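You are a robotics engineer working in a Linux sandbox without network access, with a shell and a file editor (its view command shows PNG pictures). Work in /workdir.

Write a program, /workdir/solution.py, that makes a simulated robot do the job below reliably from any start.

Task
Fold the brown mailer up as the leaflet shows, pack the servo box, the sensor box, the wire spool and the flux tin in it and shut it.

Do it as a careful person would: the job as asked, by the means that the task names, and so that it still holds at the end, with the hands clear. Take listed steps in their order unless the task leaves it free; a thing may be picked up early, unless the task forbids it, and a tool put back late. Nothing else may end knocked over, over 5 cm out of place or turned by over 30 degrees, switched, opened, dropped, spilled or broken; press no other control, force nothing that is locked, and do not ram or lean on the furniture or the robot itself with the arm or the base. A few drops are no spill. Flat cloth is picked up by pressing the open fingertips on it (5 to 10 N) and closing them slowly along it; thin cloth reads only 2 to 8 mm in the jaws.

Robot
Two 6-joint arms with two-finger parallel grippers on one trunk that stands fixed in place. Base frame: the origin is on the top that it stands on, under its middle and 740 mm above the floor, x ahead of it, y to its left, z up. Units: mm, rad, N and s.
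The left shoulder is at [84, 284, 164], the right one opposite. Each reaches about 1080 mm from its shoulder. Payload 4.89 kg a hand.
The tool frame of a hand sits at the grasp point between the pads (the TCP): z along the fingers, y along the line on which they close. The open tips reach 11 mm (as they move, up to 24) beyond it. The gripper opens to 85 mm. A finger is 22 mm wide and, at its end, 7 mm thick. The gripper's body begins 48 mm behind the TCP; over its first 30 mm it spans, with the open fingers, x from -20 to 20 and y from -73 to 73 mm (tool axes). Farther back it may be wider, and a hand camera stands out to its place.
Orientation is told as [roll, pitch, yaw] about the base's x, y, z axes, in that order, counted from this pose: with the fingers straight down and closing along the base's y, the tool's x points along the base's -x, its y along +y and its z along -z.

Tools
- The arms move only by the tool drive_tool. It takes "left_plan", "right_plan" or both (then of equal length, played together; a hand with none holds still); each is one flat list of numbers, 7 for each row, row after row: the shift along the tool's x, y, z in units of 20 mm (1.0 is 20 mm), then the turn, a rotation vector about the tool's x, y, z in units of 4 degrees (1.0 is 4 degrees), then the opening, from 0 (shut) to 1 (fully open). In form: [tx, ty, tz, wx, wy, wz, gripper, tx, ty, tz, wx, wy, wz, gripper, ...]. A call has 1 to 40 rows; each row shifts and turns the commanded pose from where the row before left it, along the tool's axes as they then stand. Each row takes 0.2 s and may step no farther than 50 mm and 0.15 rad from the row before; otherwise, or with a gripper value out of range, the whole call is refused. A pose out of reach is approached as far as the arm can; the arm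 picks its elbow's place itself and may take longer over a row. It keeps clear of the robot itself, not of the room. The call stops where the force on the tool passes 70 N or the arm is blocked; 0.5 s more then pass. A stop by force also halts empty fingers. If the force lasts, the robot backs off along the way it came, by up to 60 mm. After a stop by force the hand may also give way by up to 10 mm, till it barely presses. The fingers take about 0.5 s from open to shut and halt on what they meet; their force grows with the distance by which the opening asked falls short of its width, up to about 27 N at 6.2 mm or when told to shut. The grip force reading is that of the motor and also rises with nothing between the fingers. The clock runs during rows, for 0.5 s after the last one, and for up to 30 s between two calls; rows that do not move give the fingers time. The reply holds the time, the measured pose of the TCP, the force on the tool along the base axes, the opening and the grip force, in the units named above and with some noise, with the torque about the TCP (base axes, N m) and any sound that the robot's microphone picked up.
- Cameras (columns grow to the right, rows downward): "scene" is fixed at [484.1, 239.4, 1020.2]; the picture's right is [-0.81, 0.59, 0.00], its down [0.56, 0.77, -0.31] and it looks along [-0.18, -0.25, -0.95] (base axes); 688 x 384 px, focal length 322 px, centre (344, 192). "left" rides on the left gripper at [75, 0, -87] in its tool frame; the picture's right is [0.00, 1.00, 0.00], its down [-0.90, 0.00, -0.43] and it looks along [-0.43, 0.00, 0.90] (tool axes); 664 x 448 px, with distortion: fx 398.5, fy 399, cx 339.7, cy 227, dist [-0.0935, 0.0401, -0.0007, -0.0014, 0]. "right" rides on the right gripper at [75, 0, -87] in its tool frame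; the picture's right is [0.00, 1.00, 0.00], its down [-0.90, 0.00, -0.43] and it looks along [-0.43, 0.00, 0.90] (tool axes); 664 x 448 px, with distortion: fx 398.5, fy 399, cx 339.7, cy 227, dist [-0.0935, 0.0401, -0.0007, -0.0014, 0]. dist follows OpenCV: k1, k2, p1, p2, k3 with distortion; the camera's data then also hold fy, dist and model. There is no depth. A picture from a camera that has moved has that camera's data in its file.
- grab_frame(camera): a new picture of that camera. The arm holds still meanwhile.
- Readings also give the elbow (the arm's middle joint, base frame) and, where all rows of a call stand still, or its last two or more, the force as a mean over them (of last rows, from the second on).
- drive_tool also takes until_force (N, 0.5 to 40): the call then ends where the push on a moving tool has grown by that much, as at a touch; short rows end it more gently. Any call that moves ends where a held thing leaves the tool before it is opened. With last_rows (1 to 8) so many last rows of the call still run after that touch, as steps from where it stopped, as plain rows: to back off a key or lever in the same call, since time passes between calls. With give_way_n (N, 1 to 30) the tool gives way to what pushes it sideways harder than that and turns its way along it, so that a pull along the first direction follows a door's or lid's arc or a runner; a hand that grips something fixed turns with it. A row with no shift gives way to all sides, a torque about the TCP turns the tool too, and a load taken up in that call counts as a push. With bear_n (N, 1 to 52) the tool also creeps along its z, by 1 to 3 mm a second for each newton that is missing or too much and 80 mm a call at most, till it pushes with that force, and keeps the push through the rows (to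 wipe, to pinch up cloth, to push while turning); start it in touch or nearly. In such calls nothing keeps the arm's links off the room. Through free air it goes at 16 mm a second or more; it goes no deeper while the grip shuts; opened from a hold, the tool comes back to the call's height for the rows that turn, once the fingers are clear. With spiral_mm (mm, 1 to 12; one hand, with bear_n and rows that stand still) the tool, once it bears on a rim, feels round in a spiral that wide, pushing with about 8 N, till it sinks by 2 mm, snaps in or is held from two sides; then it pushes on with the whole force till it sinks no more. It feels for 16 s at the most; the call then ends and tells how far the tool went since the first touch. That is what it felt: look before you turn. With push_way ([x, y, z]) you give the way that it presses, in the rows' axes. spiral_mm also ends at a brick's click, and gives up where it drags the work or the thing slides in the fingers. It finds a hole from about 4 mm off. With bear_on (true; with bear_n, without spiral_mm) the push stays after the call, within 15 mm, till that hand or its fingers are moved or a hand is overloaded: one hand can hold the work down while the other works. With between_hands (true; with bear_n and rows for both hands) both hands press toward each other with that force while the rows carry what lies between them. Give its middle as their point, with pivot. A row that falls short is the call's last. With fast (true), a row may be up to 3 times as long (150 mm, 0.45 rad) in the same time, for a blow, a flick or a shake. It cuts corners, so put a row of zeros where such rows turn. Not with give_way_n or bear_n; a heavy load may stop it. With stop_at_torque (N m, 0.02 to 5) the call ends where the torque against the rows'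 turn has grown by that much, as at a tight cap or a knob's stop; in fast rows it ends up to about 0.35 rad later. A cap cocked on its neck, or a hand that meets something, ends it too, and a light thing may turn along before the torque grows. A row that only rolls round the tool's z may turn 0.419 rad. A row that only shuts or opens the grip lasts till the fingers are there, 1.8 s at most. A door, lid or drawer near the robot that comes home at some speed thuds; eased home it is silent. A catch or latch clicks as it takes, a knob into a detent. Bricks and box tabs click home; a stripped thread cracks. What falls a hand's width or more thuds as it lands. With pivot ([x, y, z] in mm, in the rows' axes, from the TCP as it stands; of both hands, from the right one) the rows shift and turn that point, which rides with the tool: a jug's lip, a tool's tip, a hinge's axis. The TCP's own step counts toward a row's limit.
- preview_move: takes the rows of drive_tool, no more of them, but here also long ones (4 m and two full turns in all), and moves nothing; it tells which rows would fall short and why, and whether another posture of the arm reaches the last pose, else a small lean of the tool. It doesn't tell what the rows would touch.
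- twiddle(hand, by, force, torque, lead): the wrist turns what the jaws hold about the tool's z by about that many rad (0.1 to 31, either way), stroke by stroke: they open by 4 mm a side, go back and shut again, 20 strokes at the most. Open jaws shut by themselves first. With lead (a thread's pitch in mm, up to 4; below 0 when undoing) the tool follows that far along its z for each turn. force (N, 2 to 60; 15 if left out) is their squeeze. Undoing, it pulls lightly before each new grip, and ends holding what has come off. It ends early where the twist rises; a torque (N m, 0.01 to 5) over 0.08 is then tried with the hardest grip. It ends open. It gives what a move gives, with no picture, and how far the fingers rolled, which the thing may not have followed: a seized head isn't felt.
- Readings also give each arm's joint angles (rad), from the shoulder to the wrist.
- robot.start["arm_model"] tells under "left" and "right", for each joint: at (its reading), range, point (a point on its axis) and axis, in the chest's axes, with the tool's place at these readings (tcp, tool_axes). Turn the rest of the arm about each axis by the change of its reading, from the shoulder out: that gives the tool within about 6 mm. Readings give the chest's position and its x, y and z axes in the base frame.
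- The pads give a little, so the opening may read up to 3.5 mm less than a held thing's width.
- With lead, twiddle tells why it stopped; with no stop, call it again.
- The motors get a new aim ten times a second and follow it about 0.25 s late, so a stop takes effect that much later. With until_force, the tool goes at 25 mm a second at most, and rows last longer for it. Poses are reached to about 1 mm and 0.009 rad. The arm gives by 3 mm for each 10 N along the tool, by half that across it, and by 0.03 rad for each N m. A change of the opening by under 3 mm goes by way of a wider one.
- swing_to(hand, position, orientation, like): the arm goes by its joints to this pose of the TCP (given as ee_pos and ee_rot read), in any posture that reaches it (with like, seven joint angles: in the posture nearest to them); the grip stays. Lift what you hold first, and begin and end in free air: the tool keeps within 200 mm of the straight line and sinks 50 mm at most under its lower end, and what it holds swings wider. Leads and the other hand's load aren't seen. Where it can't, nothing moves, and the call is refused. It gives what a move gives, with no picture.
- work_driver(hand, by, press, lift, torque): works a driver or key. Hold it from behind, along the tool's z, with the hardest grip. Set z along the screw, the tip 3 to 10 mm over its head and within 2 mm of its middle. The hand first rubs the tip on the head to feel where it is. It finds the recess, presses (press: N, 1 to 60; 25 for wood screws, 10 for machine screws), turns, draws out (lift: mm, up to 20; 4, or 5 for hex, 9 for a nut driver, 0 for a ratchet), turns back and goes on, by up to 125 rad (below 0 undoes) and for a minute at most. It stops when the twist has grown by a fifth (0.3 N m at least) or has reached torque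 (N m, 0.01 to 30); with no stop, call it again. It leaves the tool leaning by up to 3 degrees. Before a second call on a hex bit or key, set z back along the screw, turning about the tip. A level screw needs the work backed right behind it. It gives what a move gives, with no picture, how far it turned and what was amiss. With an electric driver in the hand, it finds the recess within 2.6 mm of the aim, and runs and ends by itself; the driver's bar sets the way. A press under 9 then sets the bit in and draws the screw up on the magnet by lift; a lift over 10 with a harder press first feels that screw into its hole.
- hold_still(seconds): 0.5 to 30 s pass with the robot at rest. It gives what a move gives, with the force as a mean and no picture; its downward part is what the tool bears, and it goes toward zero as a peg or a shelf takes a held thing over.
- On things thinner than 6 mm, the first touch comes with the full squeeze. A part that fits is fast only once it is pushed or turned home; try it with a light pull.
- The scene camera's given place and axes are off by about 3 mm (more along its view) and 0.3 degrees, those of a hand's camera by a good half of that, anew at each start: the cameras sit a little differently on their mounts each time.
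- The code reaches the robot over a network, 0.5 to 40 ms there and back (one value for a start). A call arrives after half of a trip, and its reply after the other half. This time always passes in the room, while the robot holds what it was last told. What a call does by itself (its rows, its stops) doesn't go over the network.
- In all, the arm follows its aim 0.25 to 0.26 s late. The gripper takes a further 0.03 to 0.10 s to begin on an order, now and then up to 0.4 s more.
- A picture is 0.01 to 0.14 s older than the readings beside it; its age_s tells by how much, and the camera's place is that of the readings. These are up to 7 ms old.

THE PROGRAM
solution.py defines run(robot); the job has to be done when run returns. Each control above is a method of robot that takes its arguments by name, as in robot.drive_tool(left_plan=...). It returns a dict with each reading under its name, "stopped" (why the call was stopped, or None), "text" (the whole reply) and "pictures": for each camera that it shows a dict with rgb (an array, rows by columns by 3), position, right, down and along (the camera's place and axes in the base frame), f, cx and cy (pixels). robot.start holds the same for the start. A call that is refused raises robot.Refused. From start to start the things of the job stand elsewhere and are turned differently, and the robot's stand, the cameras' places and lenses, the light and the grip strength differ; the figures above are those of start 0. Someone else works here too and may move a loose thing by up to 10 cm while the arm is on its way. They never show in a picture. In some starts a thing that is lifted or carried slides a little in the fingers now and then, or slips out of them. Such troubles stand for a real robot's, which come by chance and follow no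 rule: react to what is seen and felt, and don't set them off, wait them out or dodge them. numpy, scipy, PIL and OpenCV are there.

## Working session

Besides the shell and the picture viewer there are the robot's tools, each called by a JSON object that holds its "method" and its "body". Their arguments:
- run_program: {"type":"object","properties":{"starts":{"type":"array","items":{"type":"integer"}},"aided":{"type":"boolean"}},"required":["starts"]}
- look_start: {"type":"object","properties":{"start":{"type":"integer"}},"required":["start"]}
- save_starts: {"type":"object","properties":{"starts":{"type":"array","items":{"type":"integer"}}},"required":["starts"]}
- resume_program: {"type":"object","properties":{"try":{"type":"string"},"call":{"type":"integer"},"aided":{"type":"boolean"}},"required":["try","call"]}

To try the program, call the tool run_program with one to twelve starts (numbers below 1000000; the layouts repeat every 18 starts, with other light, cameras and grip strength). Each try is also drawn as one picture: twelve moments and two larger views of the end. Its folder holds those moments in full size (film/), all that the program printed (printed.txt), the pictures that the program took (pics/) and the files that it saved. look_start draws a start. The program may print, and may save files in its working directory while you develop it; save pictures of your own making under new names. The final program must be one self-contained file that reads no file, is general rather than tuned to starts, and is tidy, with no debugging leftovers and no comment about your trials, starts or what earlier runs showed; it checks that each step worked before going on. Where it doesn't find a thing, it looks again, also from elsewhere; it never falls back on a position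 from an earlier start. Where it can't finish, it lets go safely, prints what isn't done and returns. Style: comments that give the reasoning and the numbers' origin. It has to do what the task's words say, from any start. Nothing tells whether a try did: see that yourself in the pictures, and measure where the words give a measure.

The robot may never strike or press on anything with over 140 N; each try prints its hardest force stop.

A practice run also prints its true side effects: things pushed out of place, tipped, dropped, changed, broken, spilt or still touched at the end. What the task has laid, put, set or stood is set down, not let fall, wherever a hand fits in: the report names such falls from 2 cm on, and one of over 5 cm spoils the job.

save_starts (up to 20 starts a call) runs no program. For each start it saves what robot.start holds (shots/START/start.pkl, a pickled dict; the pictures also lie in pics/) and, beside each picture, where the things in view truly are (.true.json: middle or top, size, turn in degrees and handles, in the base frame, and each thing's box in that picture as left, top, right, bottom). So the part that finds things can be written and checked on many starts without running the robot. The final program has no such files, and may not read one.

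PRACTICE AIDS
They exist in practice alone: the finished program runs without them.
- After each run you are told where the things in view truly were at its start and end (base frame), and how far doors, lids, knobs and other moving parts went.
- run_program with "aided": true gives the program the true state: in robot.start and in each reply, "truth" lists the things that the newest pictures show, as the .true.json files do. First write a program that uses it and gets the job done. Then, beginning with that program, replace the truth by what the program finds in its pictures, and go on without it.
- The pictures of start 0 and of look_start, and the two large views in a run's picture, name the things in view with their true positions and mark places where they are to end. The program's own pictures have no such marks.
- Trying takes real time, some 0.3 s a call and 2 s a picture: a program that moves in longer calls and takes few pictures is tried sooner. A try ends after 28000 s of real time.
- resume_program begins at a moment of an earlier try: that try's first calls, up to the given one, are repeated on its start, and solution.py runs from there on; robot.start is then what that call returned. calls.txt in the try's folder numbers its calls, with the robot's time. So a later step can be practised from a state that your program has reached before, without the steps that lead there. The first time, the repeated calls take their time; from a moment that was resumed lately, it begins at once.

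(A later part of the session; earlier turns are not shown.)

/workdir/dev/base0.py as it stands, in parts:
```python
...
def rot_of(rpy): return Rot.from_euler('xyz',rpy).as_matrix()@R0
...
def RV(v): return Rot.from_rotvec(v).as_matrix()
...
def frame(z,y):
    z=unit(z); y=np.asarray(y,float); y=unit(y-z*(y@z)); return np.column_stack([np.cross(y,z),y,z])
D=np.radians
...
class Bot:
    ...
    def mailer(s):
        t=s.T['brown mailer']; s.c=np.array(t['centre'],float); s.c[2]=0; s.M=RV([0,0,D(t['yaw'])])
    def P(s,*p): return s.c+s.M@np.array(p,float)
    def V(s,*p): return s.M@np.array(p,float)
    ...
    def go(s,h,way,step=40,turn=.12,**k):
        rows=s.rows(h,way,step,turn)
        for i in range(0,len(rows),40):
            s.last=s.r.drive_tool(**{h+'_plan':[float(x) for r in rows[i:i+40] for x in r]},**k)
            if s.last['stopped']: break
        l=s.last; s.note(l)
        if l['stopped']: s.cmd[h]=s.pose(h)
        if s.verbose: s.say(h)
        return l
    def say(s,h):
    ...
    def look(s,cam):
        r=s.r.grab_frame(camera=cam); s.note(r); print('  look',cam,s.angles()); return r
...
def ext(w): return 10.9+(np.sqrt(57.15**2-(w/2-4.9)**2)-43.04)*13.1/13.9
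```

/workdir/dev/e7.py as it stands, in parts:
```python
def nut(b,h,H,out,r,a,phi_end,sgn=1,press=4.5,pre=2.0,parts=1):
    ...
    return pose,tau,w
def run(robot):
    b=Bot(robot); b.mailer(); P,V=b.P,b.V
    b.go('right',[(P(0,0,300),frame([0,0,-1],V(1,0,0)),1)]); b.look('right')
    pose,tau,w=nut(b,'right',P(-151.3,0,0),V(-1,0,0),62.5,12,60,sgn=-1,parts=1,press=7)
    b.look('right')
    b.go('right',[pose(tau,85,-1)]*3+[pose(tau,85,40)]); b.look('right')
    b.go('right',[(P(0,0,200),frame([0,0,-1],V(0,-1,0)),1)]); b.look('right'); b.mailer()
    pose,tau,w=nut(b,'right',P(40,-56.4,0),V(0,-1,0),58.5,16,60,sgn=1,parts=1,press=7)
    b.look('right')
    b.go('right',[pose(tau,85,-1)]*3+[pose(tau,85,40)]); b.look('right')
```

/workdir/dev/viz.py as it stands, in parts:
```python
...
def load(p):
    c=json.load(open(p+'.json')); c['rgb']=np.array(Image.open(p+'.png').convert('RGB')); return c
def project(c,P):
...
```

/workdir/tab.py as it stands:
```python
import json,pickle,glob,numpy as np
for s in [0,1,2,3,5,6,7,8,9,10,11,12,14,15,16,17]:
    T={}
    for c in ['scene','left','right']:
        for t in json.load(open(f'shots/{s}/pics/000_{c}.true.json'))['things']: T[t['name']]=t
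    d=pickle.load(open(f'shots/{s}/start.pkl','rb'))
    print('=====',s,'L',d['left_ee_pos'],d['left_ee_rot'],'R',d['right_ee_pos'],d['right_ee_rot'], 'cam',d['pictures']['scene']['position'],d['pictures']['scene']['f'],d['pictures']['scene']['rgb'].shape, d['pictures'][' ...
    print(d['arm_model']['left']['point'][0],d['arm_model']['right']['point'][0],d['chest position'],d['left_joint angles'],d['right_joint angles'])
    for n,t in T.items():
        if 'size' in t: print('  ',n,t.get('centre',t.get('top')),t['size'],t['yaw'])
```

```bash
cd /workdir; cat > dev/kin.py <<'E'
import numpy as np
EZ=np.array([0,0,1.])
LIM=np.array([[-2.967,2.967],[-1.658,1.954],[0.035,2.862],[-1.151,4.764],[-2.967,2.967],[-3.054,3.054]])
MIR=np.array([1.,-1,1])
def ik(h,p,R):
    """p (N,3), R (N,3,3) -> q (N,6), ok, capsules (N,K,2,3)"""
    p=np.atleast_2d(p); R=np.asarray(R).reshape(-1,3,3)
    x,z=R[:,:,0],R[:,:,2]; y=R[:,:,1]
    m=MIR if h=='left' else np.ones(3)
    pm,xm,zm=p*m,x*m,z*m
    base=np.array([60.,-420,164])
    W=pm-242*zm; w=W-base; rho=np.hypot(w[:,0],w[:,1]); ok=rho>140
    q1=np.arctan2(w[:,1],w[:,0])-np.arcsin(134/np.maximum(rho,140))
    er=np.stack([np.cos(q1),np.sin(q1),0*q1],1); et=np.stack([-np.sin(q1),np.cos(q1),0*q1],1)
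    dot=lambda a,b:(a*b).sum(-1)
    q5=np.arccos(np.clip(dot(zm,et),-1,1))
    psi=np.arctan2(-dot(zm,er),-zm[:,2])
    d=er*np.cos(psi)[:,None]-EZ*np.sin(psi)[:,None]
    q6=np.arctan2(dot(xm,np.cross(d,zm)),-dot(xm,d))
    P5=W-100*d; P4=P5-127*et
    a,b=dot(P4-base,er),P4[:,2]-164; L=np.hypot(a,b)
    c=(L*L-425**2-392**2)/(2*425*392); ok&=abs(c)<1
    q3=np.arccos(np.clip(c,-1,1)); q2=np.arctan2(a,b)-np.arctan2(392*np.sin(q3),425+392*np.cos(q3))
    q=np.stack([q1,q2,q3,q2+q3-psi,q5,q6],1)
    ua=er*np.sin(q2)[:,None]+EZ*np.cos(q2)[:,None]
    S=base+138*et; E=S+425*ua-131*et; fa=(P4-E)/392
    B=base+0*et
    caps=[(B-EZ*164,B-EZ*100),(B-EZ*100,B+EZ*20),(S-100*et,S+20*et),(S,S+400*ua),(E+20*et,E+140*et),(E+10*fa,E+390*fa),(P4-20*et,P4+120*et),(P5-10*d,P5+110*d),(W-20*zm,W+130*zm)]
    C=np.stack([np.stack(c,1) for c in caps],1)*m
    return q,ok,C
RAD=np.array([75,60,60,50,55,38,40,40,40.])
E
cat > dev/v2.py <<'E'
import sys; sys.path.insert(0,'dev')
from viz import *; from kin import *
import pickle
from base0 import rot_of
ims=[]
for s in [2,8,14,16,31,11]:
    c=load(f'shots/{s}/pics/000_scene'); d=pickle.load(open(f'shots/{s}/start.pkl','rb'))
    im=c['rgb'].copy()
    def cap(a,b,r,col=(255,0,0)):
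        uv=project(c,np.linspace(a,b,2)); 
        z=(np.array([a,b])-c['position'])@np.array(c['along'])
        if z.min()<50: return
        for u,zz in zip(uv,z): cv2.circle(im,tuple(int(x) for x in u),int(r*c['f']/zz),col,1)
        cv2.line(im,tuple(int(x) for x in uv[0]),tuple(int(x) for x in uv[1]),col,1)
    for h in ['left','right']:
        q,ok,C=ik(h,d[h+'_ee_pos'],rot_of(d[h+'_ee_rot']))
        print(q.round(3),d[h+'_joint angles'])
        for (a,b),r in zip(C[0],RAD): cap(a,b,r)
    cap([-12,0,110],[-110,0,510],15,(255,255,0)); cap([-70,0,95],[45,0,95],28,(255,255,0));cap([0,0,0],[0,0,45],50,(255,255,0))
    ims.append(im)
Image.fromarray(np.vstack([np.hstack(ims[i*2:i*2+2]) for i in range(3)])).save('pics/ov.png')
E
python3 dev/v2.py; sed -i 's/for s in \[0,1,.*\]:/for s in [31,18,19]:/' tab.py; python3 tab.py
```

```text
[[-0.2 -0.6  2.1  1.5  1.6 -0.2]] [-0.18, -0.585, 0.0, 2.126, 1.541, 1.571, -0.18]
[[0.4 0.3 1.4 1.7 1.6 0.4]] [0.4, 0.253, 0.0, 1.421, 1.676, 1.569, 0.4]
[[0.6 0.3 1.4 1.6 1.6 0.6]] [0.618, 0.265, 0.0, 1.384, 1.649, 1.571, 0.618]
[[-1.5 -0.3  2.   1.8  1.6 -1.5]] [-1.541, -0.274, 0.0, 2.028, 1.754, 1.571, -1.541]
[[0.7 0.1 1.5 1.6 1.6 0.7]] [0.709, 0.126, 0.0, 1.459, 1.583, 1.571, 0.709]
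[[-1.6 -0.2  1.9  1.7  1.6 -1.6]] [-1.566, -0.188, 0.0, 1.934, 1.745, 1.571, -1.566]
[[0.6 0.2 1.5 1.8 1.6 0.6]] [0.579, 0.232, 0.0, 1.52, 1.752, 1.571, 0.579]
[[-0.6 -0.6  2.2  1.6  1.6 -0.6]] [-0.604, -0.623, 0.0, 2.175, 1.553, 1.573, -0.606]
[[0.7 0.1 1.6 1.8 1.6 0.7]] [0.693, 0.126, 0.0, 1.646, 1.77, 1.571, 0.693]
[[-1.6 -0.2  1.9  1.8  1.6 -1.6]] [-1.566, -0.185, 0.0, 1.946, 1.759, 1.571, -1.566]
[[0.7 0.1 1.5 1.6 1.6 0.7]] [0.721, 0.141, 0.0, 1.494, 1.637, 1.571, 0.721]
[[-0.4 -0.5  2.1  1.6  1.6 -0.4]] [-0.365, -0.459, 0.0, 2.1, 1.639, 1.571, -0.365]
===== 31 L [387.3, -26.6, 265.7] [0.0, 0.0, 0.0] R [196.2, -825.7, 266.0] [0.0, 0.0, 0.0] cam [-602.8  407.   952.6] 527.5 (384, 688, 3) (448, 664, 3) 398.5
[60.0, 420.0, 0.0] [60.0, -420.0, 0.0] [0.1, 0.1, 163.9] [0.693, 0.126, 0.0, 1.646, 1.77, 1.571, 0.693] [-1.566, -0.185, 0.0, 1.946, 1.759, 1.571, -1.566]
   brown mailer [62.0, -210.0, 2.0] [186.0, 113.0, 3.0] -40.0
   servo box [382.0, -408.0, 17.0] [52.0, 36.0, 18.0] -97.0
   brown mailer inside [65.0, -207.0, 3.0] [142.0, 86.0] -40.0
   sensor box [477.0, -519.0, 17.0] [50.0, 34.0, 17.0] -107.0
   wire spool [364.0, -497.0, 17.0] [38.0, 38.0, 18.0] -101.0
   flux tin [494.0, -431.0, 17.0] [39.0, 39.0, 17.0] -81.0
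   mailer leaflet [402.0, 15.0, 133.0] [420.0, 193.0, 265.0] -58.0
===== 18 L [298.5, 368.8, 253.9] [0.0, 0.0, 0.0] R [474.4, 18.9, 299.4] [0.0, -0.002, 0.0] cam [ 438.5  191.9 1043. ] 313.1 (384, 688, 3) (448, 664, 3) 398.5
[60.0, 420.0, 0.0] [60.0, -420.0, 0.0] [-0.1, 0.1, 164.2] [-0.37, -0.744, 0.0, 2.265, 1.522, 1.571, -0.372] [0.59, 0.232, 0.0, 1.431, 1.665, 1.571, 0.59]
   brown mailer [306.0, -88.0, 2.0] [186.0, 113.0, 3.0] 73.0
   servo box [228.0, 219.0, 17.0] [52.0, 36.0, 18.0] 17.0
   brown mailer inside [302.0, -87.0, 3.0] [142.0, 86.0] 73.0
   sensor box [289.0, 351.0, 17.0] [50.0, 34.0, 17.0] 7.0
   wire spool [315.0, 239.0, 17.0] [38.0, 38.0, 18.0] 13.0
   flux tin [201.0, 331.0, 17.0] [39.0, 39.0, 17.0] 33.0
   packing board [258.0, 287.0, 4.0] [190.0, 240.0, 8.0] 13.0
===== 19 L [560.0, -37.0, 323.2] [0.0, 0.0, 0.0] R [205.2, -784.7, 291.2] [0.0, 0.0, 0.0] cam [-631.4 -286.  1228.2] 520.9 (384, 688, 3) (448, 664, 3) 398.5
[60.0, 420.0, 0.0] [60.0, -420.0, 0.0] [0.0, 0.1, 164.1] [0.541, 0.417, 0.0, 1.122, 1.539, 1.571, 0.541] [-1.541, -0.29, 0.0, 1.958, 1.669, 1.571, -1.541]
   brown mailer [32.0, -217.0, 2.0] [186.0, 113.0, 3.0] -38.0
   servo box [443.0, -481.0, 17.0] [52.0, 36.0, 18.0] 131.0
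   brown mailer inside [34.0, -214.0, 3.0] [142.0, 86.0] -38.0
   sensor box [297.0, -478.0, 17.0] [50.0, 34.0, 17.0] 121.0
   wire spool [389.0, -409.0, 17.0] [38.0, 38.0, 18.0] 127.0
   flux tin [351.0, -550.0, 17.0] [39.0, 39.0, 17.0] 147.0
   mailer leaflet [367.0, 54.0, 133.0] [420.0, 193.0, 265.0] -42.0
   packing board [368.0, -481.0, 4.0] [190.0, 240.0, 8.0] 127.0
```

View /workdir/pics/ov.png

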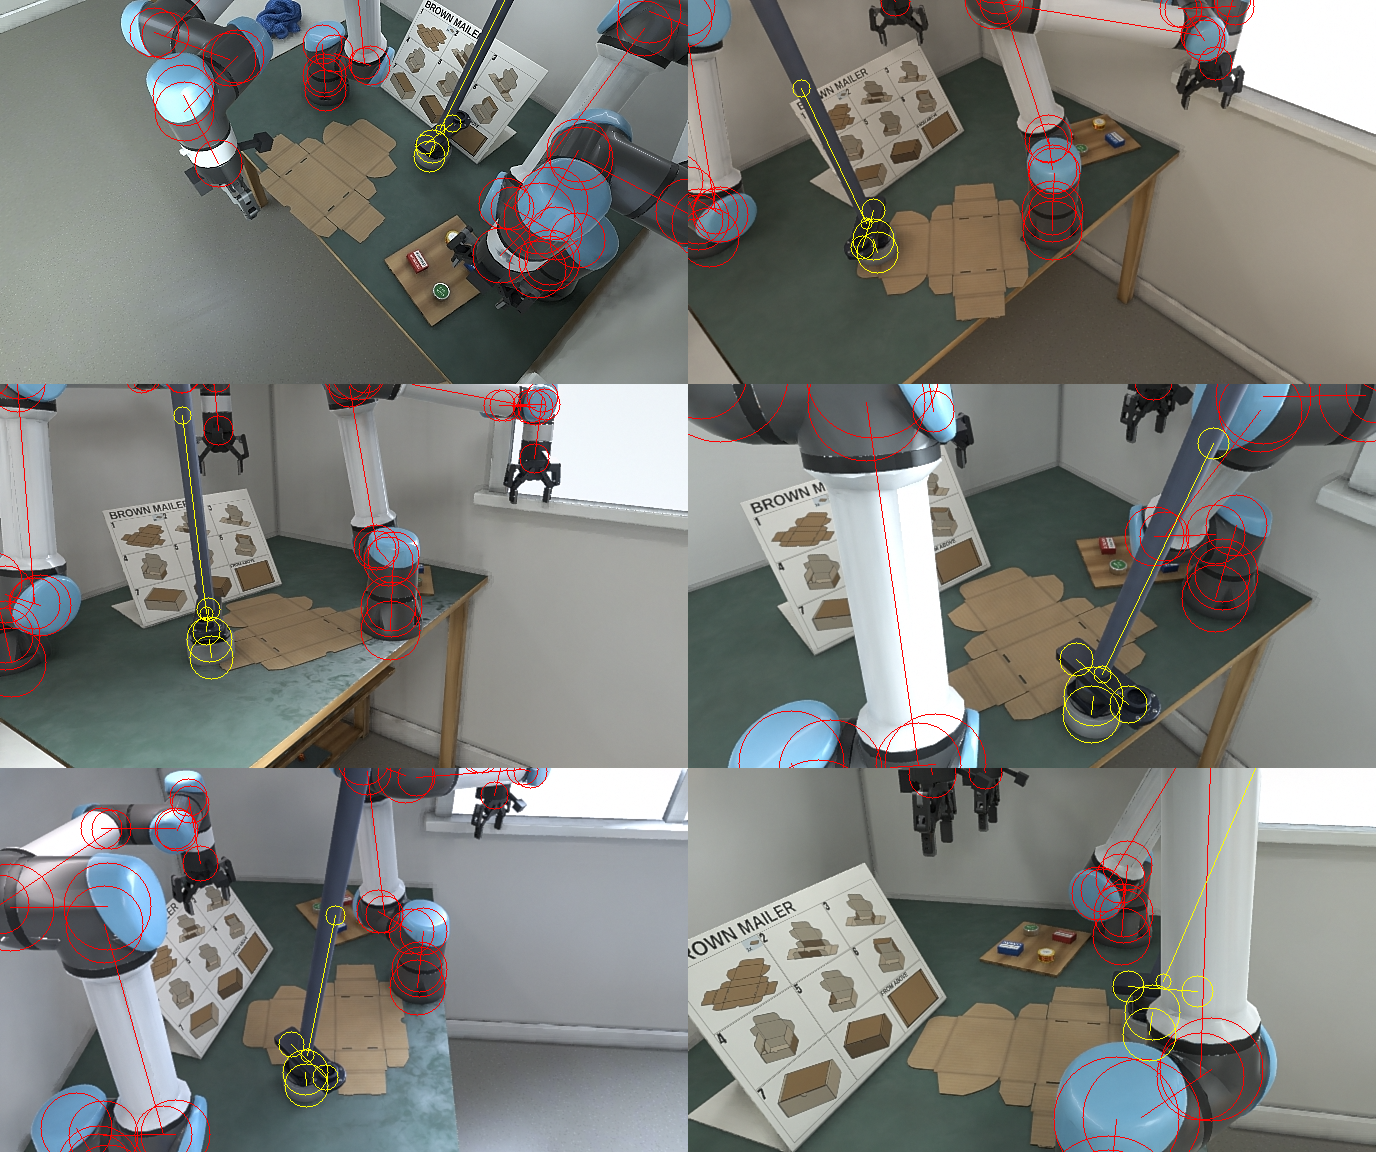

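```bash
cd /workdir
python3 - <<'E'
s=open('dev/base0.py').read()
s=s.replace("""        if l['stopped']: s.cmd[h]=s.pose(h)
""","""        if l['stopped']: s.cmd[h]=s.pose(h)
        elif np.linalg.norm(s.pose(h)[0]-s.cmd[h][0])>14: print('SHORT',l['text'][:300]); raise SystemExit
""")
open('dev/base0.py','w').write(s)
s=open('dev/e7.py').read()
s=s[:s.index('def run')]+'''def run(robot):
    b=Bot(robot); b.mailer(); P,V=b.P,b.V
    b.go('right',[(P(0,0,300),frame([0,0,-1],V(1,0,0)),1)]); b.look('right')
    pose,tau,w=nut(b,'right',P(151.3,0,0),V(1,0,0),62.5,12,60,sgn=1,parts=1,press=7)
    b.look('right')
    b.go('right',[pose(tau,85,-1)]*3+[pose(tau,85,40)]); b.look('right')
    b.go('right',[(P(0,0,200),frame([0,0,-1],V(0,-1,0)),1)]); b.look('right'); b.mailer()
    pose,tau,w=nut(b,'right',P(40,-56.4,0),V(0,-1,0),58.5,16,60,sgn=1,parts=1,press=7)
    b.look('right')
    b.go('right',[pose(tau,85,-1)]*3+[pose(tau,85,40)]); b.look('right')
'''
open('dev/e7.py','w').write(s)
E
cat dev/base0.py dev/e7.py > solution.py
```

```text
(no output)
```

{"method": "run_program", "body": {"starts": [9], "aided": true}}

```text
start 9: the program ran to its end; ended at 32 s after 20 calls; force stops 0; side effects: none; picture: runs/011_start9/film.png
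truly, at the start (base frame, mm): brown mailer middle [252.0, -144.0, 2.0], turned 57.0 degrees; servo box middle [146.0, 192.0, 17.0], turned 101.0 degrees; brown mailer inside top [249.0, -142.0, 3.0], turned 57.0 degrees; wire spool middle [135.0, 281.0, 17.0], turned 97.0 degrees; flux tin middle [32.0, 177.0, 17.0], turned 117.0 degrees; brown mailer right inner wall middle [353.0, 13.0, 2.0], turned to 0.0 degrees (shut 90.0, open 0.0); brown mailer right wall top middle [336.0, -14.0, 2.0], turned to 0.0 degrees (shut 90.0, open 0.0); brown mailer right front ear middle [385.0, -93.0, 2.0], turned to -0.0 degrees (shut 90.0, open 0.0); brown mailer right outer wall middle [319.0, -41.0, 2.0], turned to -0.0 degrees (shut 90.0, open 0.0); brown mailer right back ear middle [244.0, -2.0, 2.0], turned to 0.0 degrees (shut 90.0, open 0.0); brown mailer front wall middle [324.0, -190.0, 2.0], turned to 0.0 degrees (shut 90.0, open 0.0); brown mailer right lid wing middle [165.0, 35.0, 2.0], turned to 0.0 degrees (shut 90.0, open 0.0); brown mailer back wall middle [180.0, -97.0, 2.0], turned to -0.0 degrees (shut 90.0, open 0.0); packing board middle [81.0, 229.0, 4.0], turned 97.0 degrees; brown mailer lid middle [110.0, -52.0, 2.0], turned to -0.0 degrees (shut 90.0, open 0.0); brown mailer left front ear middle [261.0, -286.0, 2.0], turned to -0.0 degrees (shut 90.0, open 0.0)
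truly, at the end (base frame, mm): brown mailer middle [240.0, -158.0, 2.0], turned 57.0 degrees; servo box middle [146.0, 192.0, 17.0], turned 101.0 degrees; brown mailer inside top [237.0, -156.0, 3.0], turned 57.0 degrees; wire spool middle [135.0, 281.0, 17.0], turned 97.0 degrees; flux tin middle [32.0, 177.0, 17.0], turned 117.0 degrees; brown mailer front wall middle [311.0, -205.0, 2.0], turned to 0.0 degrees (shut 90.0, open 0.0); brown mailer right front ear middle [373.0, -108.0, 2.0], turned to 0.1 degrees (shut 90.0, open 0.0); brown mailer right outer wall middle [307.0, -56.0, 2.0], turned to 0.4 degrees (shut 90.0, open 0.0); brown mailer right wall top middle [325.0, -29.0, 2.0], turned to 0.2 degrees (shut 90.0, open 0.0); brown mailer back wall middle [168.0, -112.0, 2.0], turned to -0.0 degrees (shut 90.0, open 0.0); brown mailer left front ear middle [248.0, -301.0, 2.0], turned to 0.1 degrees (shut 90.0, open 0.0); brown mailer right inner wall middle [342.0, -2.0, 5.0], turned to 4.5 degrees (shut 90.0, open 0.0); brown mailer right back ear middle [233.0, -16.0, 2.0], turned to 0.2 degrees (shut 90.0, open 0.0); brown mailer left outer wall middle [173.0, -261.0, 2.0], turned to 0.1 degrees (shut 90.0, open 0.0); brown mailer left wall top middle [155.0, -288.0, 2.0], turned to 0.0 degrees (shut 90.0, open 0.0); brown mailer left inner wall middle [138.0, -315.0, 2.0], turned to 0.0 degrees (shut 90.0, open 0.0)
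truly, parts that move: brown mailer right inner wall turns from 90 (shut) to 0 (open) degrees: 0 at the start, 0 to 4.5 on the way, 4.5 at the end; brown mailer right wall top turns from 90 (shut) to 0 (open) degrees: 0 at the start, 0 to 0.5 on the way, 0.2 at the end; brown mailer right front ear turns from 90 (shut) to 0 (open) degrees: -0 at the start, -0 to 0.1 on the way, 0.1 at the end; brown mailer right outer wall turns from 90 (shut) to 0 (open) degrees: -0 at the start, -0 to 0.4 on the way, 0.4 at the end; brown mailer right back ear turns from 90 (shut) to 0 (open) degrees: 0 at the start, 0 to 0.2 on the way, 0.2 at the end; brown mailer front wall turns from 90 (shut) to 0 (open) degrees: 0 at the start, 0 to 0.1 on the way, 0 at the end; brown mailer right lid wing turns from 90 (shut) to 0 (open) degrees: 0 at the start, 0 to 0.1 on the way, 0.1 at the end; brown mailer back wall turns from 90 (shut) to 0 (open) degrees: -0 at the start, -0 to -0 on the way, -0 at the end
r t 2.2 p [ -1.1   1.8 301.3] err [-1.1  1.8  1.3] F [-0.1 -0.2 -0.3] w 85.4 g 0.1   m[0. 0. 2.] y57 t0
  look right m[0. 0. 2.] y57 t0
r t 4.3 p [180.   -1.   77.6] err [ 0.5 -1.   3.2] F [-0.5  0.5 -1.1] w 79.8 g 0.1   m[0. 0. 2.] y57 t0
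r t 6.0 p [179.6  -0.2  23.7] err [ 0.1 -0.2  1.3] F [0.1 0.7 0.7] w 79.8 g 0.1   m[0. 0. 2.] y57 t0
r t 8.5 p [181.1  -0.5  13.1] err [ 1.6 -0.5  5.7] F [-1.7 -2.7 12.2] w 82.8 g 5.6   m[0. 0. 2.] y57 t0
[-0.09, 0.07, 0.02]
r t 10.3 p [179.   -0.2  15.4] err [ 3.  -0.2  5.5] F [ 2.9  2.2 13.1] w 76.3 g 7.4   m[ 2.8 -0.6  2. ] y57 t0
[0.14, -0.04, 0.02]
r t 15.4 p [145.8   0.1  37.2] err [1.  0.1 1.6] F [1.1 0.2 2.5] w 60.2 g 0.1   RIW=4 m[-13.6   0.7   2. ] y57 t0
[-0.01, 0.0, 0.03]
  look right RIW=4 m[-13.6   0.7   2. ] y57 t0
r t 17.0 p [159.    0.1  86.9] err [-0.   0.1  0.8] F [ 0.2  0.2 -0.4] w 85.2 g 0.0   RIW=4 m[-20.    1.3   2. ] y57 t0
  look right RIW=4 m[-20.    1.3   2. ] y57 t0
r t 20.5 p [  0.4   0.7 200.3] err [0.4 0.7 0.3] F [-0.1  0.4  0.5] w 85.2 g 0.0   RIW=4 m[-20.    1.3   2. ] y57 t0
  look right RIW=4 m[-20.    1.3   2. ] y57 t0
r t 21.8 p [ 40.4 -81.3  75.3] err [ 0.4 -0.7  0.9] F [-1.   0.5  0.1] w 79.0 g 0.0   RIW=4 m[0. 0. 2.] y57 t0
r t 23.6 p [ 39.8 -80.3  23.1] err [-0.2  0.3  0.7] F [0.2 0.  1. ] w 79.0 g 0.1   RIW=4 m[0. 0. 2.] y57 t0
r t 26.1 p [ 39.9 -81.3  12.9] err [-0.1 -0.7  5.5] F [-5.6  0.3 16. ] w 82.8 g 7.8   RIW=4 m[0. 0. 2.] y57 t0
[0.0, 0.13, -0.04]
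r t 27.9 p [ 41.3 -79.3  15.6] err [ 1.3 -2.1  5.7] F [-4.9 -2.2 14.3] w 76.4 g 6.5   RIW=4 m[ 0.5 -0.8  2. ] y57 t0
[-0.13, -0.1, 0.04]
r t 30.0 p [ 42.2 -71.3  25.1] err [0. 0. 0.] F [-0.6  0.3  3. ] w 68.7 g 0.7 stopped in row 8 (right hand): the held thing left the tool; the commanded pose is now the measured one  RIW=4 m[0.8 0.5 2. ] y57 t0
[0.05, 0.12, 0.07]
  look right RIW=4 m[0.8 0.5 2. ] y57 t0
r t 32.3 p [ 39.2 -61.3  84.6] err [-0.8  1.1  0. ] F [ 0.2  1.1 -0.2] w 84.7 g 0.1   RIW=4 m[1.7 1.1 2. ] y57 t0
  look right RIW=4 m[1.7 1.1 2. ] y57 t0
```

```bash
cd /workdir; cat > dev/e8.py <<'E'
def run(robot):
    b=Bot(robot); b.verbose=False
    Rr=frame([0,0,-1],[0,1,0])
    def touch(R,w,z0):
        p=np.array([300,-480,z0+8.])
        b.go('right',[(p+[0,0,15],R,w)]*3); b.go('right',[(p,R,w)]*2)
        b.go('right',[(p-[0,0,20],R,w)],step=1.5,until_force=3)
        q=b.cmd['right'][0]; out=[]
        for d in (1,3):
            b.go('right',[(q-[0,0,d],R,w)]*5); l=b.last
            out.append((l['right_ee_pos'][2],l['right_mean force'][2],l['right_gripper_width']))
        print('w',w,'rpy',np.degrees(b.last['right_ee_rot']),out,'T',b.last['right_torque'],'F',b.last['right_mean force'])
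        b.go('right',[(q+[0,0,25],R,w)])
    b.go('right',[([420,-400,150],Rr,0)])
    for ax,angs in (([1,0,0],[0,15,30,45]),([0,1,0],[-15,-30,-45])):
        for a in angs:
            R=RV(np.array(ax)*-D(a)*(1 if ax[0] else -1))@Rr
            touch(R,0,24*np.cos(D(a))+(7 if ax[0] else 11)*abs(np.sin(D(a))))
    for a in (0,10,25,40):
        R=RV([-D(a),0,0])@Rr
        touch(R,60/85,ext(60)*np.cos(D(a))+37*np.sin(D(a)))
    b.go('right',[([400,-300,100],Rr,1),([380,-60,120],frame([0,0,-1],[1,0,0])@RV([0,0,0]),.5)])
    b.verbose=True
    b.go('left',[([380,200,200],Rr,1),([380,90,130],frame([0,-1,-.9],[1,0,0]),1)])
    b.look('left')
    b.go('right',[([380,-60,120],Rr,.5)]); b.look('left')
    b.go('right',[([380,-60,60],Rr,.5)]); b.look('left')
E
cat dev/base0.py dev/e8.py > solution.py
python3 - <<'E'
import sys; sys.path.insert(0,'/workdir/dev')
from base0 import *; from kin import *
np.set_printoptions(precision=2)
Rr=frame([0,0,-1],[0,1,0])
print(ik('left',[380,90,130],frame([0,-1,-.9],[1,0,0])))
print(ik('left',[380,90,130],frame([0,-1,-.9],[-1,0,0]))[0], frame([0,-1,-.9],[1,0,0]))
print(ik('right',[300,-480,30],RV([-.8,0,0])@Rr)[0],ik('right',[300,-480,30],RV([0,-.8,0])@Rr)[0], RV([-.8,0,0])@Rr,RV([0,-.8,0])@Rr)
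E
```

```text
(array([[ 0.05, -0.05,  2.5 ,  2.51,  0.73, -1.5 ]]), array([ True]), array([[[[ 60.  , 420.  ,   0.  ],
         [ 60.  , 420.  ,  64.  ]],

        [[ 60.  , 420.  ,  64.  ],
         [ 60.  , 420.  , 184.  ]],

        [[ 58.11, 382.05, 164.  ],
         [ 52.13, 262.2 , 164.  ]],

        [[ 53.13, 282.17, 164.  ],
         [ 31.84, 283.23, 563.43]],

        [[ 36.03, 394.16, 588.4 ],
         [ 30.06, 274.31, 588.4 ]],

        [[ 43.4 , 413.82, 580.69],
         [285.33, 401.76, 287.91]],

        [[287.6 , 421.67, 286.36],
         [280.63, 281.84, 286.36]],

        [[270.3 , 275.35, 285.81],
         [389.97, 269.38, 292.44]],

        [[380.  , 284.74, 305.27],
         [380.  , 173.25, 204.92]]]]))
[[ 0.05 -0.05  2.5   2.51  0.73  1.65]] [[ 0.    1.    0.  ]
 [ 0.67  0.   -0.74]
 [-0.74  0.   -0.67]]
[[-0.09  0.21  2.83  3.13  2.37 -0.12]] [[-2.01 -1.84  2.91  0.66  0.86 -2.17]] [[-1.    0.    0.  ]
 [ 0.    0.7  -0.72]
 [ 0.   -0.72 -0.7 ]] [[-0.7   0.    0.72]
 [ 0.    1.    0.  ]
 [-0.72  0.   -0.7 ]]
```

```bash
cd /workdir; sed -i 's/\[300,-480,z0+8.\]/[370,-430,z0+8.]/; s/(\[0,1,0\],\[-15,-30,-45\])/([0,1,0],[15,30,45])/' dev/e8.py; python3 - <<'E'
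import sys; sys.path.insert(0,'/workdir/dev')
from base0 import *; from kin import *
np.set_printoptions(precision=2)
Rr=frame([0,0,-1],[0,1,0])
print(ik('right',[370,-430,30],RV([-.8,0,0])@Rr)[0],ik('right',[370,-430,30],RV([0,.8,0])@Rr)[0])
E
cat dev/base0.py dev/e8.py > solution.py
```

```text
[[0.09 0.23 2.58 2.71 2.37 0.13]] [[-0.3   0.33  2.1   1.65  1.79 -0.21]]
```

{"method": "run_program", "body": {"starts": [3], "aided": true}}

```text
start 3: the program ran to its end; ended at 111 s after 74 calls; force stops 0; side effects: none; picture: runs/012_start3/film.png
truly, at the start (base frame, mm): brown mailer middle [302.0, -85.0, 2.0], turned 120.0 degrees; servo box middle [269.0, 204.0, 17.0], turned 36.0 degrees; brown mailer inside top [298.0, -87.0, 3.0], turned 120.0 degrees; sensor box middle [284.0, 349.0, 17.0], turned 26.0 degrees; wire spool middle [345.0, 252.0, 17.0], turned 32.0 degrees; flux tin middle [208.0, 301.0, 17.0], turned 52.0 degrees; packing board middle [275.0, 279.0, 4.0], turned 32.0 degrees; brown mailer right front ear middle [317.0, 57.0, 2.0], turned to -0.0 degrees (shut 90.0, open 0.0); brown mailer front wall middle [375.0, -42.0, 2.0], turned to 0.0 degrees (shut 90.0, open 0.0); brown mailer right outer wall middle [240.0, 21.0, 2.0], turned to -0.0 degrees (shut 90.0, open 0.0); brown mailer right wall top middle [224.0, 49.0, 2.0], turned to 0.0 degrees (shut 90.0, open 0.0); brown mailer left front ear middle [432.0, -142.0, 2.0], turned to -0.0 degrees (shut 90.0, open 0.0); brown mailer right inner wall middle [208.0, 77.0, 2.0], turned to 0.0 degrees (shut 90.0, open 0.0); brown mailer right back ear middle [171.0, -28.0, 2.0], turned to 0.0 degrees (shut 90.0, open 0.0); brown mailer left outer wall middle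 [363.0, -191.0, 2.0], turned to -0.0 degrees (shut 90.0, open 0.0); brown mailer back wall middle [228.0, -128.0, 2.0], turned to -0.0 degrees (shut 90.0, open 0.0)
truly, at the end (base frame, mm): brown mailer middle [302.0, -85.0, 2.0], turned 120.0 degrees; servo box middle [269.0, 204.0, 17.0], turned 36.0 degrees; brown mailer inside top [298.0, -87.0, 3.0], turned 120.0 degrees; sensor box middle [284.0, 349.0, 17.0], turned 26.0 degrees; brown mailer front wall middle [375.0, -42.0, 2.0], turned to 0.0 degrees (shut 90.0, open 0.0); brown mailer left front ear middle [432.0, -142.0, 2.0], turned to -0.0 degrees (shut 90.0, open 0.0); brown mailer left outer wall middle [363.0, -191.0, 2.0], turned to -0.0 degrees (shut 90.0, open 0.0); brown mailer right front ear middle [317.0, 57.0, 2.0], turned to -0.0 degrees (shut 90.0, open 0.0); brown mailer left wall top middle [379.0, -219.0, 2.0], turned to 0.0 degrees (shut 90.0, open 0.0); brown mailer right outer wall middle [240.0, 21.0, 2.0], turned to -0.0 degrees (shut 90.0, open 0.0); brown mailer back wall middle [228.0, -128.0, 2.0], turned to -0.0 degrees (shut 90.0, open 0.0); brown mailer left inner wall middle [395.0, -246.0, 2.0], turned to 0.0 degrees (shut 90.0, open 0.0); brown mailer left back ear middle [287.0, -226.0, 2.0], turned to 0.0 degrees (shut 90.0, open 0.0); brown mailer right wall top middle [224.0, 49.0, 2.0], turned to 0.0 degrees (shut 90.0, open 0.0); brown mailer right inner wall middle [208.0, 77.0, 2.0], turned to 0.0 degrees (shut 90.0, open 0.0); brown mailer right back ear middle [171.0, -28.0, 2.0], turned to 0.0 degrees (shut 90.0, open 0.0)
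truly, parts that move: brown mailer right front ear turns from 90 (shut) to 0 (open) degrees: -0 at the start, -0 to -0 on the way, -0 at the end; brown mailer front wall turns from 90 (shut) to 0 (open) degrees: 0 at the start, 0 to 0 on the way, 0 at the end; brown mailer right outer wall turns from 90 (shut) to 0 (open) degrees: -0 at the start, -0 to -0 on the way, -0 at the end; brown mailer right wall top turns from 90 (shut) to 0 (open) degrees: 0 at the start, 0 to 0 on the way, 0 at the end; brown mailer left front ear turns from 90 (shut) to 0 (open) degrees: -0 at the start, -0 to -0 on the way, -0 at the end; brown mailer right inner wall turns from 90 (shut) to 0 (open) degrees: 0 at the start, 0 to 0 on the way, 0 at the end; brown mailer right back ear turns from 90 (shut) to 0 (open) degrees: 0 at the start, 0 to 0 on the way, 0 at the end; brown mailer left outer wall turns from 90 (shut) to 0 (open) degrees: -0 at the start, -0 to -0 on the way, -0 at the end
w 0 rpy [0. 0. 0.] [(23.8, 5.79, 0.0), (23.8, 12.91, 0.0)] T [0.04, 0.05, 0.02] F [-3.28, 1.35, 12.91]
w 0 rpy [-15.1   0.1   0. ] [(24.2, 3.4, 0.0), (24.1, 13.15, 0.0)] T [0.02, 0.11, 0.0] F [-5.07, 2.81, 13.15]
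w 0 rpy [-30.   -0.3   0. ] [(23.0, 3.78, 0.0), (23.0, 6.01, 0.0)] T [0.02, 0.03, -0.02] F [1.06, 2.42, 6.01]
w 0 rpy [-45.3   0.   -0.1] [(20.0, 3.09, 0.0), (20.0, 6.93, 0.0)] T [0.01, 0.07, -0.05] F [-2.52, 1.66, 6.93]
w 0 rpy [ 0.4 14.7  0.5] [(25.9, 2.88, 0.0), (25.9, 5.92, 0.0)] T [0.04, -0.02, 0.0] F [-0.1, 2.43, 5.92]
w 0 rpy [-0.2 30.2  0.3] [(26.1, 3.51, 0.0), (26.0, 10.34, 0.0)] T [0.01, 0.14, 0.0] F [-2.8, 0.99, 10.34]
w 0 rpy [ 0.  45.4  0.2] [(24.8, -0.08, 0.0), (24.7, 11.58, 0.0)] T [0.04, 0.13, -0.05] F [-1.86, 0.58, 11.58]
w 0.7058823529411765 rpy [ 0.  -0.1  0. ] [(18.8, 2.78, 60.0), (18.7, 5.79, 60.7)] T [0.05, 0.01, -0.02] F [0.99, 1.38, 5.79]
w 0.7058823529411765 rpy [-9.6  0.2  0.2] [(24.5, 3.16, 60.1), (23.7, 8.58, 61.1)] T [0.27, 0.05, 0.13] F [-4.17, 2.12, 8.58]
w 0.7058823529411765 rpy [-24.6  -0.1  -0.1] [(31.8, 3.42, 59.9), (31.1, 6.7, 60.9)] T [0.27, 0.02, 0.02] F [0.45, 3.41, 6.7]
w 0.7058823529411765 rpy [-39.8   0.    0.2] [(36.6, 1.86, 60.0), (35.4, 3.11, 60.4)] T [0.1, 0.03, 0.03] F [-0.76, 1.59, 3.11]
l t 107.0 p [379.4  88.4 129.8] err [-0.6 -1.6 -0.2] F [-0.3  1.1  1. ] w 85.4 g 0.0   
  look left 
r t 110.4 p [380.4 -60.6 119.4] err [ 0.4 -0.6 -0.6] F [ 0.1 -0.2 -0.2] w 42.8 g 0.0   
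  look left 
r t 111.4 p [380.1 -62.6  59.6] err [ 0.1 -2.6 -0.4] F [ 0.3  1.2 -0.9] w 42.8 g 0.1   
  look left
```

```bash
cd /workdir; ls runs/012_start3/pics; python3 -c "
from PIL import Image
import glob
f=sorted(glob.glob('runs/012_start3/pics/*_left.png'))[1:]
W=Image.new('RGB',(664*2,448*2))
for i,p in enumerate(f): W.paste(Image.open(p).rotate(180),((i%2)*664,(i//2)*448))
W.paste(Image.open(f[1]).rotate(180).crop((230,170,430,305)).resize((664,448),Image.LANCZOS),(664,448))
W.save('pics/g.png')"
```

```text
000_left.json
000_left.png
000_right.json
000_right.png
000_scene.json
000_scene.png
088_left.json
088_left.png
091_left.json
091_left.png
093_left.json
093_left.png
```

View /workdir/pics/g.png

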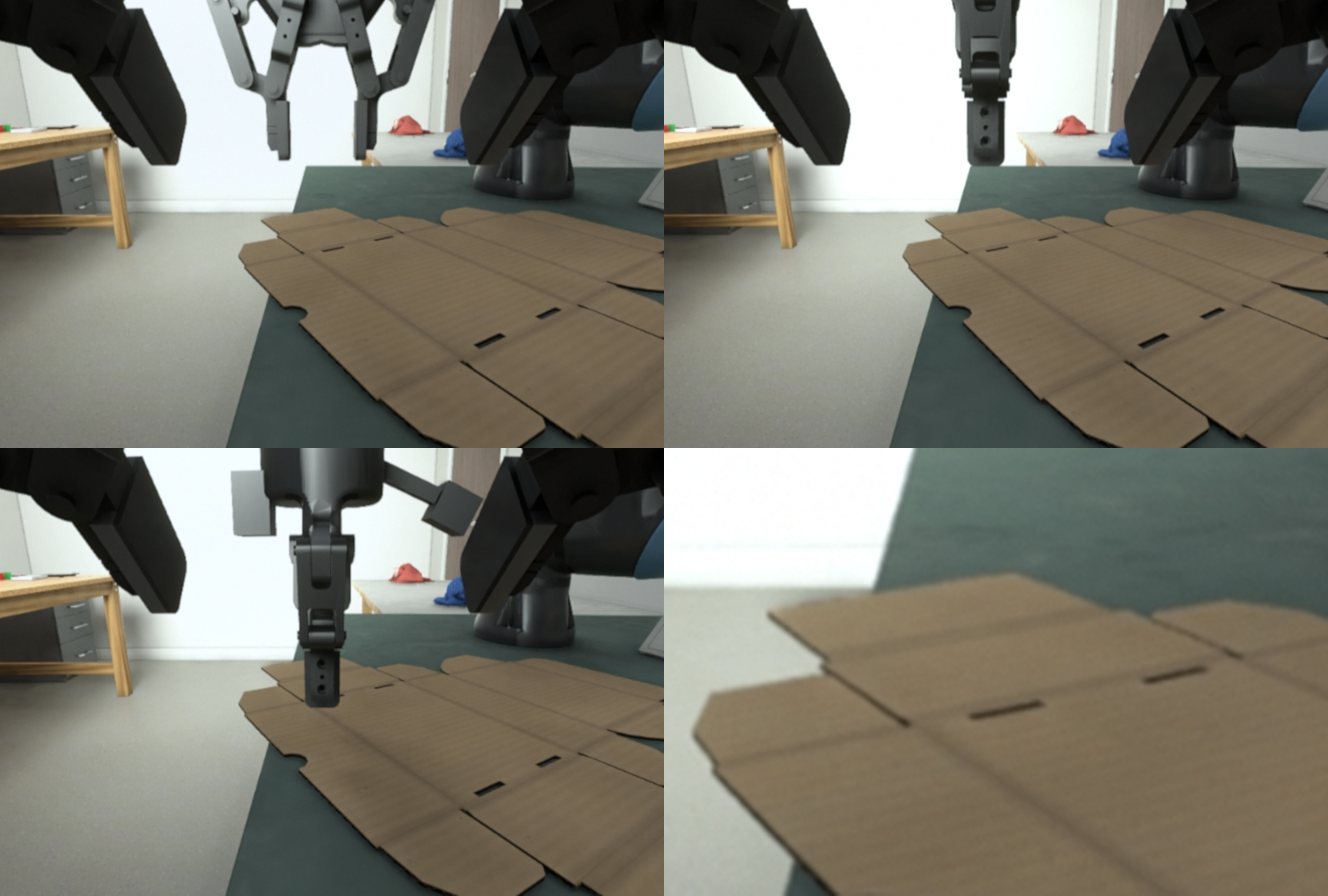

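```bash
cd /workdir
cat > dev/e9.py <<'E'
def run(robot):
    b=Bot(robot); b.mailer(); P,V=b.P,b.V
    Rr=frame([0,0,-1],V(1,0,0))
    b.go('right',[(P(0,0,300),Rr,1)]); b.look('right')
    b.go('right',[(P(0,0,25),Rr,1)]*2)
    for dz,step in ((3,2),(3,20),(7,2),(7,20)):
        b.go('right',[(P(0,0,14-dz),Rr,1)]*3,step=4)
        b.go('right',[(P(0,30,14-dz),Rr,1)],step=step)
        b.go('right',[(P(0,0,14-dz),Rr,1)],step=step)
    b.go('right',[(P(0,0,100),Rr,1)]);b.go('right',[(P(-150,0,100),Rr,0)]); b.look('right'); b.mailer()
    Rl=frame(V(-.4,0,-1),V(0,1,0)*-1)
    b.go('left',[(P(50,0,200),Rl,1)])
    b.go('left',[(P(50,0,30),Rl,1)]*2)
    b.go('left',[(P(50,0,5),Rl,1)],step=2,until_force=4)
    l=b.go('left',[b.cmd['left']]*8,bear_n=30,bear_on=True)
    b.look('right')
    for u,v,w0 in ((-200,0,3),(-200,90,0)):
        b.go('right',[(P(u,v,34),Rr,0)]*3)
        b.go('right',[(P(u,v,23.8+w0-1.5),Rr,0)]*3,step=3)
        for st in (1,1,5,5,-1,-1,-5,-5):
            u+=np.sign(st)*10
            b.go('right',[(P(u,v,23.8+w0-1.5),Rr,0)],step=abs(st))
        b.go('right',[(P(u,v,40),Rr,0)])
E
cat dev/base0.py dev/e9.py > solution.py
```

```text
(no output)
```

{"method": "run_program", "body": {"starts": [2], "aided": true}}

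```text
start 2: the program ran to its end; ended at 59 s after 35 calls; force stops 1, the hardest at 70 N; side effects: mailer is still touched; picture: runs/013_start2/film.png
truly, at the start (base frame, mm): brown mailer middle [323.0, -148.0, 2.0], turned 96.0 degrees; servo box middle [182.0, 310.0, 17.0], turned -95.0 degrees; brown mailer inside top [319.0, -149.0, 3.0], turned 96.0 degrees; sensor box middle [282.0, 203.0, 17.0], turned -105.0 degrees; wire spool middle [168.0, 221.0, 17.0], turned -99.0 degrees; flux tin middle [296.0, 292.0, 17.0], turned -79.0 degrees; packing board middle [234.0, 256.0, 4.0], turned -99.0 degrees; brown mailer right front ear middle [395.0, -26.0, 2.0], turned to -0.0 degrees (shut 90.0, open 0.0); brown mailer front wall middle [408.0, -140.0, 2.0], turned to -0.0 degrees (shut 90.0, open 0.0); brown mailer left front ear middle [418.0, -254.0, 2.0], turned to -0.0 degrees (shut 90.0, open 0.0); brown mailer right outer wall middle [311.0, -26.0, 2.0], turned to -0.0 degrees (shut 90.0, open 0.0); brown mailer right wall top middle [308.0, 6.0, 2.0], turned to 0.0 degrees (shut 90.0, open 0.0); brown mailer right inner wall middle [305.0, 38.0, 2.0], turned to 0.0 degrees (shut 90.0, open 0.0); brown mailer left outer wall middle [335.0, -270.0, 2.0], turned to -0.0 degrees (shut 90.0, open 0.0); brown mailer left wall top middle [338.0, -302.0, 2.0], turned to 0.0 degrees (shut 90.0, open 0.0); brown mailer right back ear middle [228.0, -42.0, 2.0], turned to 0.0 degrees (shut 90.0, open 0.0)
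truly, at the end (base frame, mm): brown mailer middle [297.0, -151.0, 2.0], turned 95.0 degrees; servo box middle [182.0, 310.0, 17.0], turned -95.0 degrees; brown mailer inside top [293.0, -151.0, 3.0], turned 95.0 degrees; sensor box middle [282.0, 203.0, 17.0], turned -105.0 degrees; wire spool middle [168.0, 221.0, 17.0], turned -99.0 degrees; flux tin middle [296.0, 292.0, 17.0], turned -79.0 degrees; brown mailer left inner wall middle [313.0, -337.0, 2.0], turned to 0.2 degrees (shut 90.0, open 0.0); brown mailer left wall top middle [310.0, -305.0, 2.0], turned to -0.3 degrees (shut 90.0, open 0.0); brown mailer right outer wall middle [286.0, -29.0, 2.0], turned to 0.3 degrees (shut 90.0, open 0.0); brown mailer left outer wall middle [307.0, -273.0, 2.0], turned to 0.0 degrees (shut 90.0, open 0.0); brown mailer front wall middle [382.0, -144.0, 2.0], turned to 0.6 degrees (shut 90.0, open 0.0); brown mailer back wall middle [211.0, -158.0, 2.0], turned to 0.0 degrees (shut 90.0, open 0.0); brown mailer right wall top middle [283.0, 3.0, 2.0], turned to -0.1 degrees (shut 90.0, open 0.0); brown mailer left back ear middle [223.0, -273.0, 2.0], turned to 0.4 degrees (shut 90.0, open 0.0); brown mailer right front ear middle [371.0, -29.0, 2.0], turned to 0.4 degrees (shut 90.0, open 0.0); brown mailer right back ear middle [203.0, -44.0, 2.0], turned to 0.5 degrees (shut 90.0, open 0.0)
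truly, parts that move: brown mailer right front ear turns from 90 (shut) to 0 (open) degrees: -0 at the start, -0 to 0.5 on the way, 0.4 at the end; brown mailer front wall turns from 90 (shut) to 0 (open) degrees: -0 at the start, -0 to 0.6 on the way, 0.6 at the end; brown mailer left front ear turns from 90 (shut) to 0 (open) degrees: -0 at the start, -0 to 0.4 on the way, 0.4 at the end; brown mailer right outer wall turns from 90 (shut) to 0 (open) degrees: -0 at the start, -0 to 0.4 on the way, 0.3 at the end; brown mailer right wall top turns from 90 (shut) to 0 (open) degrees: 0 at the start, -0.1 to 0 on the way, -0.1 at the end; brown mailer right inner wall turns from 90 (shut) to 0 (open) degrees: 0 at the start, 0 to 0 on the way, 0 at the end; brown mailer left outer wall turns from 90 (shut) to 0 (open) degrees: -0 at the start, -0 to 0.3 on the way, 0 at the end; brown mailer left wall top turns from 90 (shut) to 0 (open) degrees: 0 at the start, -0.3 to 0 on the way, -0.3 at the end
1 p [  2.    0.8 100.4] err [2.  0.8 0.4] F [0.  1.4 0.1] w 85.4 g 0.1   FW=0 m[ 2.8 26.9  2. ] y95 t0
r t 30.4 p [-148.6    0.7   98.5] err [ 1.4  0.7 -1.5] F [-0.   0.7  1. ] w 0.0 g 17.8   FW=0 m[ 2.8 26.9  2. ] y95 t0
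  look right FW=0 m[ 2.8 26.9  2. ] y95 t0
l t 33.6 p [ 54.3   3.  200.4] err [4.3 3.  0.4] F [ 0.5 -0.5 -0.3] w 85.2 g 0.0   FW=0 m[0. 0. 2.] y95 t0
l t 35.3 p [51.2 -2.  28.7] err [ 1.2 -2.  -1.3] F [-0.4 -1.1  0.2] w 85.2 g 0.1   FW=0 m[0. 0. 2.] y95 t0
l t 37.5 p [49.7 -0.8 17.1] err [0. 0. 0.] F [-0.1 -0.3  0. ] w 85.2 g 0.4 stopped in row 8 (left hand): the force on the tool changed by as much as was asked; the commanded pose now lies on the row's line, as far along as the tool got  FW=0 m[0. 0. 2.] y95 t0
l t 39.7 p [46.8 -1.  16. ] err [-2.9 -0.1 -1.1] F [10.8  1.  27.7] w 86.0 g 1.5   FW=0 m[-2.   0.2  2. ] y95 t0
  look right FW=0 m[-2.   0.2  2. ] y95 t0
r t 41.2 p [-198.5    1.4   32.7] err [ 1.5  1.4 -1.3] F [ 0.2 -0.4  0. ] w 0.0 g 17.6   FW=0 m[-2.1 -0.8  2. ] y95 t0
r t 42.8 p [-199.2    1.    26.6] err [0.8 1.  1.3] F [ 0.4  2.5 10. ] w 0.0 g 15.1   FW=0 m[-2.1 -0.8  2. ] y95 t0
r t 45.5 p [-191.1   -0.5   26.7] err [-1.1 -0.5  1.4] F [-4.2  1.   8. ] w 0.0 g 15.2   FW=0 m[-2.1 -0.8  2. ] y95 t0
r t 48.0 p [-180.4    0.2   26.8] err [-0.4  0.2  1.5] F [-1.7 -1.6  5.5] w 0.0 g 15.4   FW=0 m[-2.1 -0.8  2. ] y95 t0
r t 49.0 p [-170.8   -0.5   26.8] err [-0.8 -0.5  1.5] F [-4.6  0.5  8.4] w 0.0 g 15.2   FW=0 m[-2.1 -0.8  2. ] y95 t0
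r t 50.1 p [-160.8   -0.7   26.8] err [-0.8 -0.7  1.5] F [-4.1 -0.4  7.9] w 0.0 g 17.5   FW=0 m[-2.1 -0.8  2. ] y95 t0
r t 52.9 p [-167.7   -0.2   26.9] err [ 2.3 -0.2  1.6] F [2.7 1.1 5.9] w 0.0 g 15.0   FW=0 m[-3.1 -0.7  2. ] y95 t0
r t 55.4 p [-176.9   -0.5   26.7] err [ 3.1 -0.5  1.4] F [ 5.4 -0.4  9.1] w 0.0 g 15.7   FW=0 m[-3.1 -0.7  2. ] y95 t0
r t 56.3 p [-187.     0.2   26.6] err [3.  0.2 1.3] F [ 7.1 -0.  10.5] w 0.0 g 15.1   FW=0 m[-3.1 -0.7  2. ] y95 t0
r t 57.5 p [-196.9   -0.2   26.6] err [ 3.1 -0.2  1.3] F [3.8 0.9 9.1] w 0.0 g 15.4   FW=0 m[-3.1 -0.7  2. ] y95 t0
r t 58.2 p [-198.2    1.3   37.8] err [ 1.8  1.3 -2.2] F [-0.  -0.1  0.3] w 0.0 g 17.8   FW=0 m[-3.1 -0.7  2. ] y95 t0
SHORT time: 58.9
left_ee_pos: [293.1, -102.5, 16.0]
left_ee_rot: [0.004, -0.379, -1.482]
left_force: [-1.2, 7.8, 28.3]
left_still pressing with: 30
left_torque: [0.3, 0.09, -0.03]
left_gripper_width: 86.0
left_grip_force: 1.3
left_joint angles: [0.815, 0.431, 0.0, 2.187, 2.923, 1.342, -0.632]
left_elbow:
```

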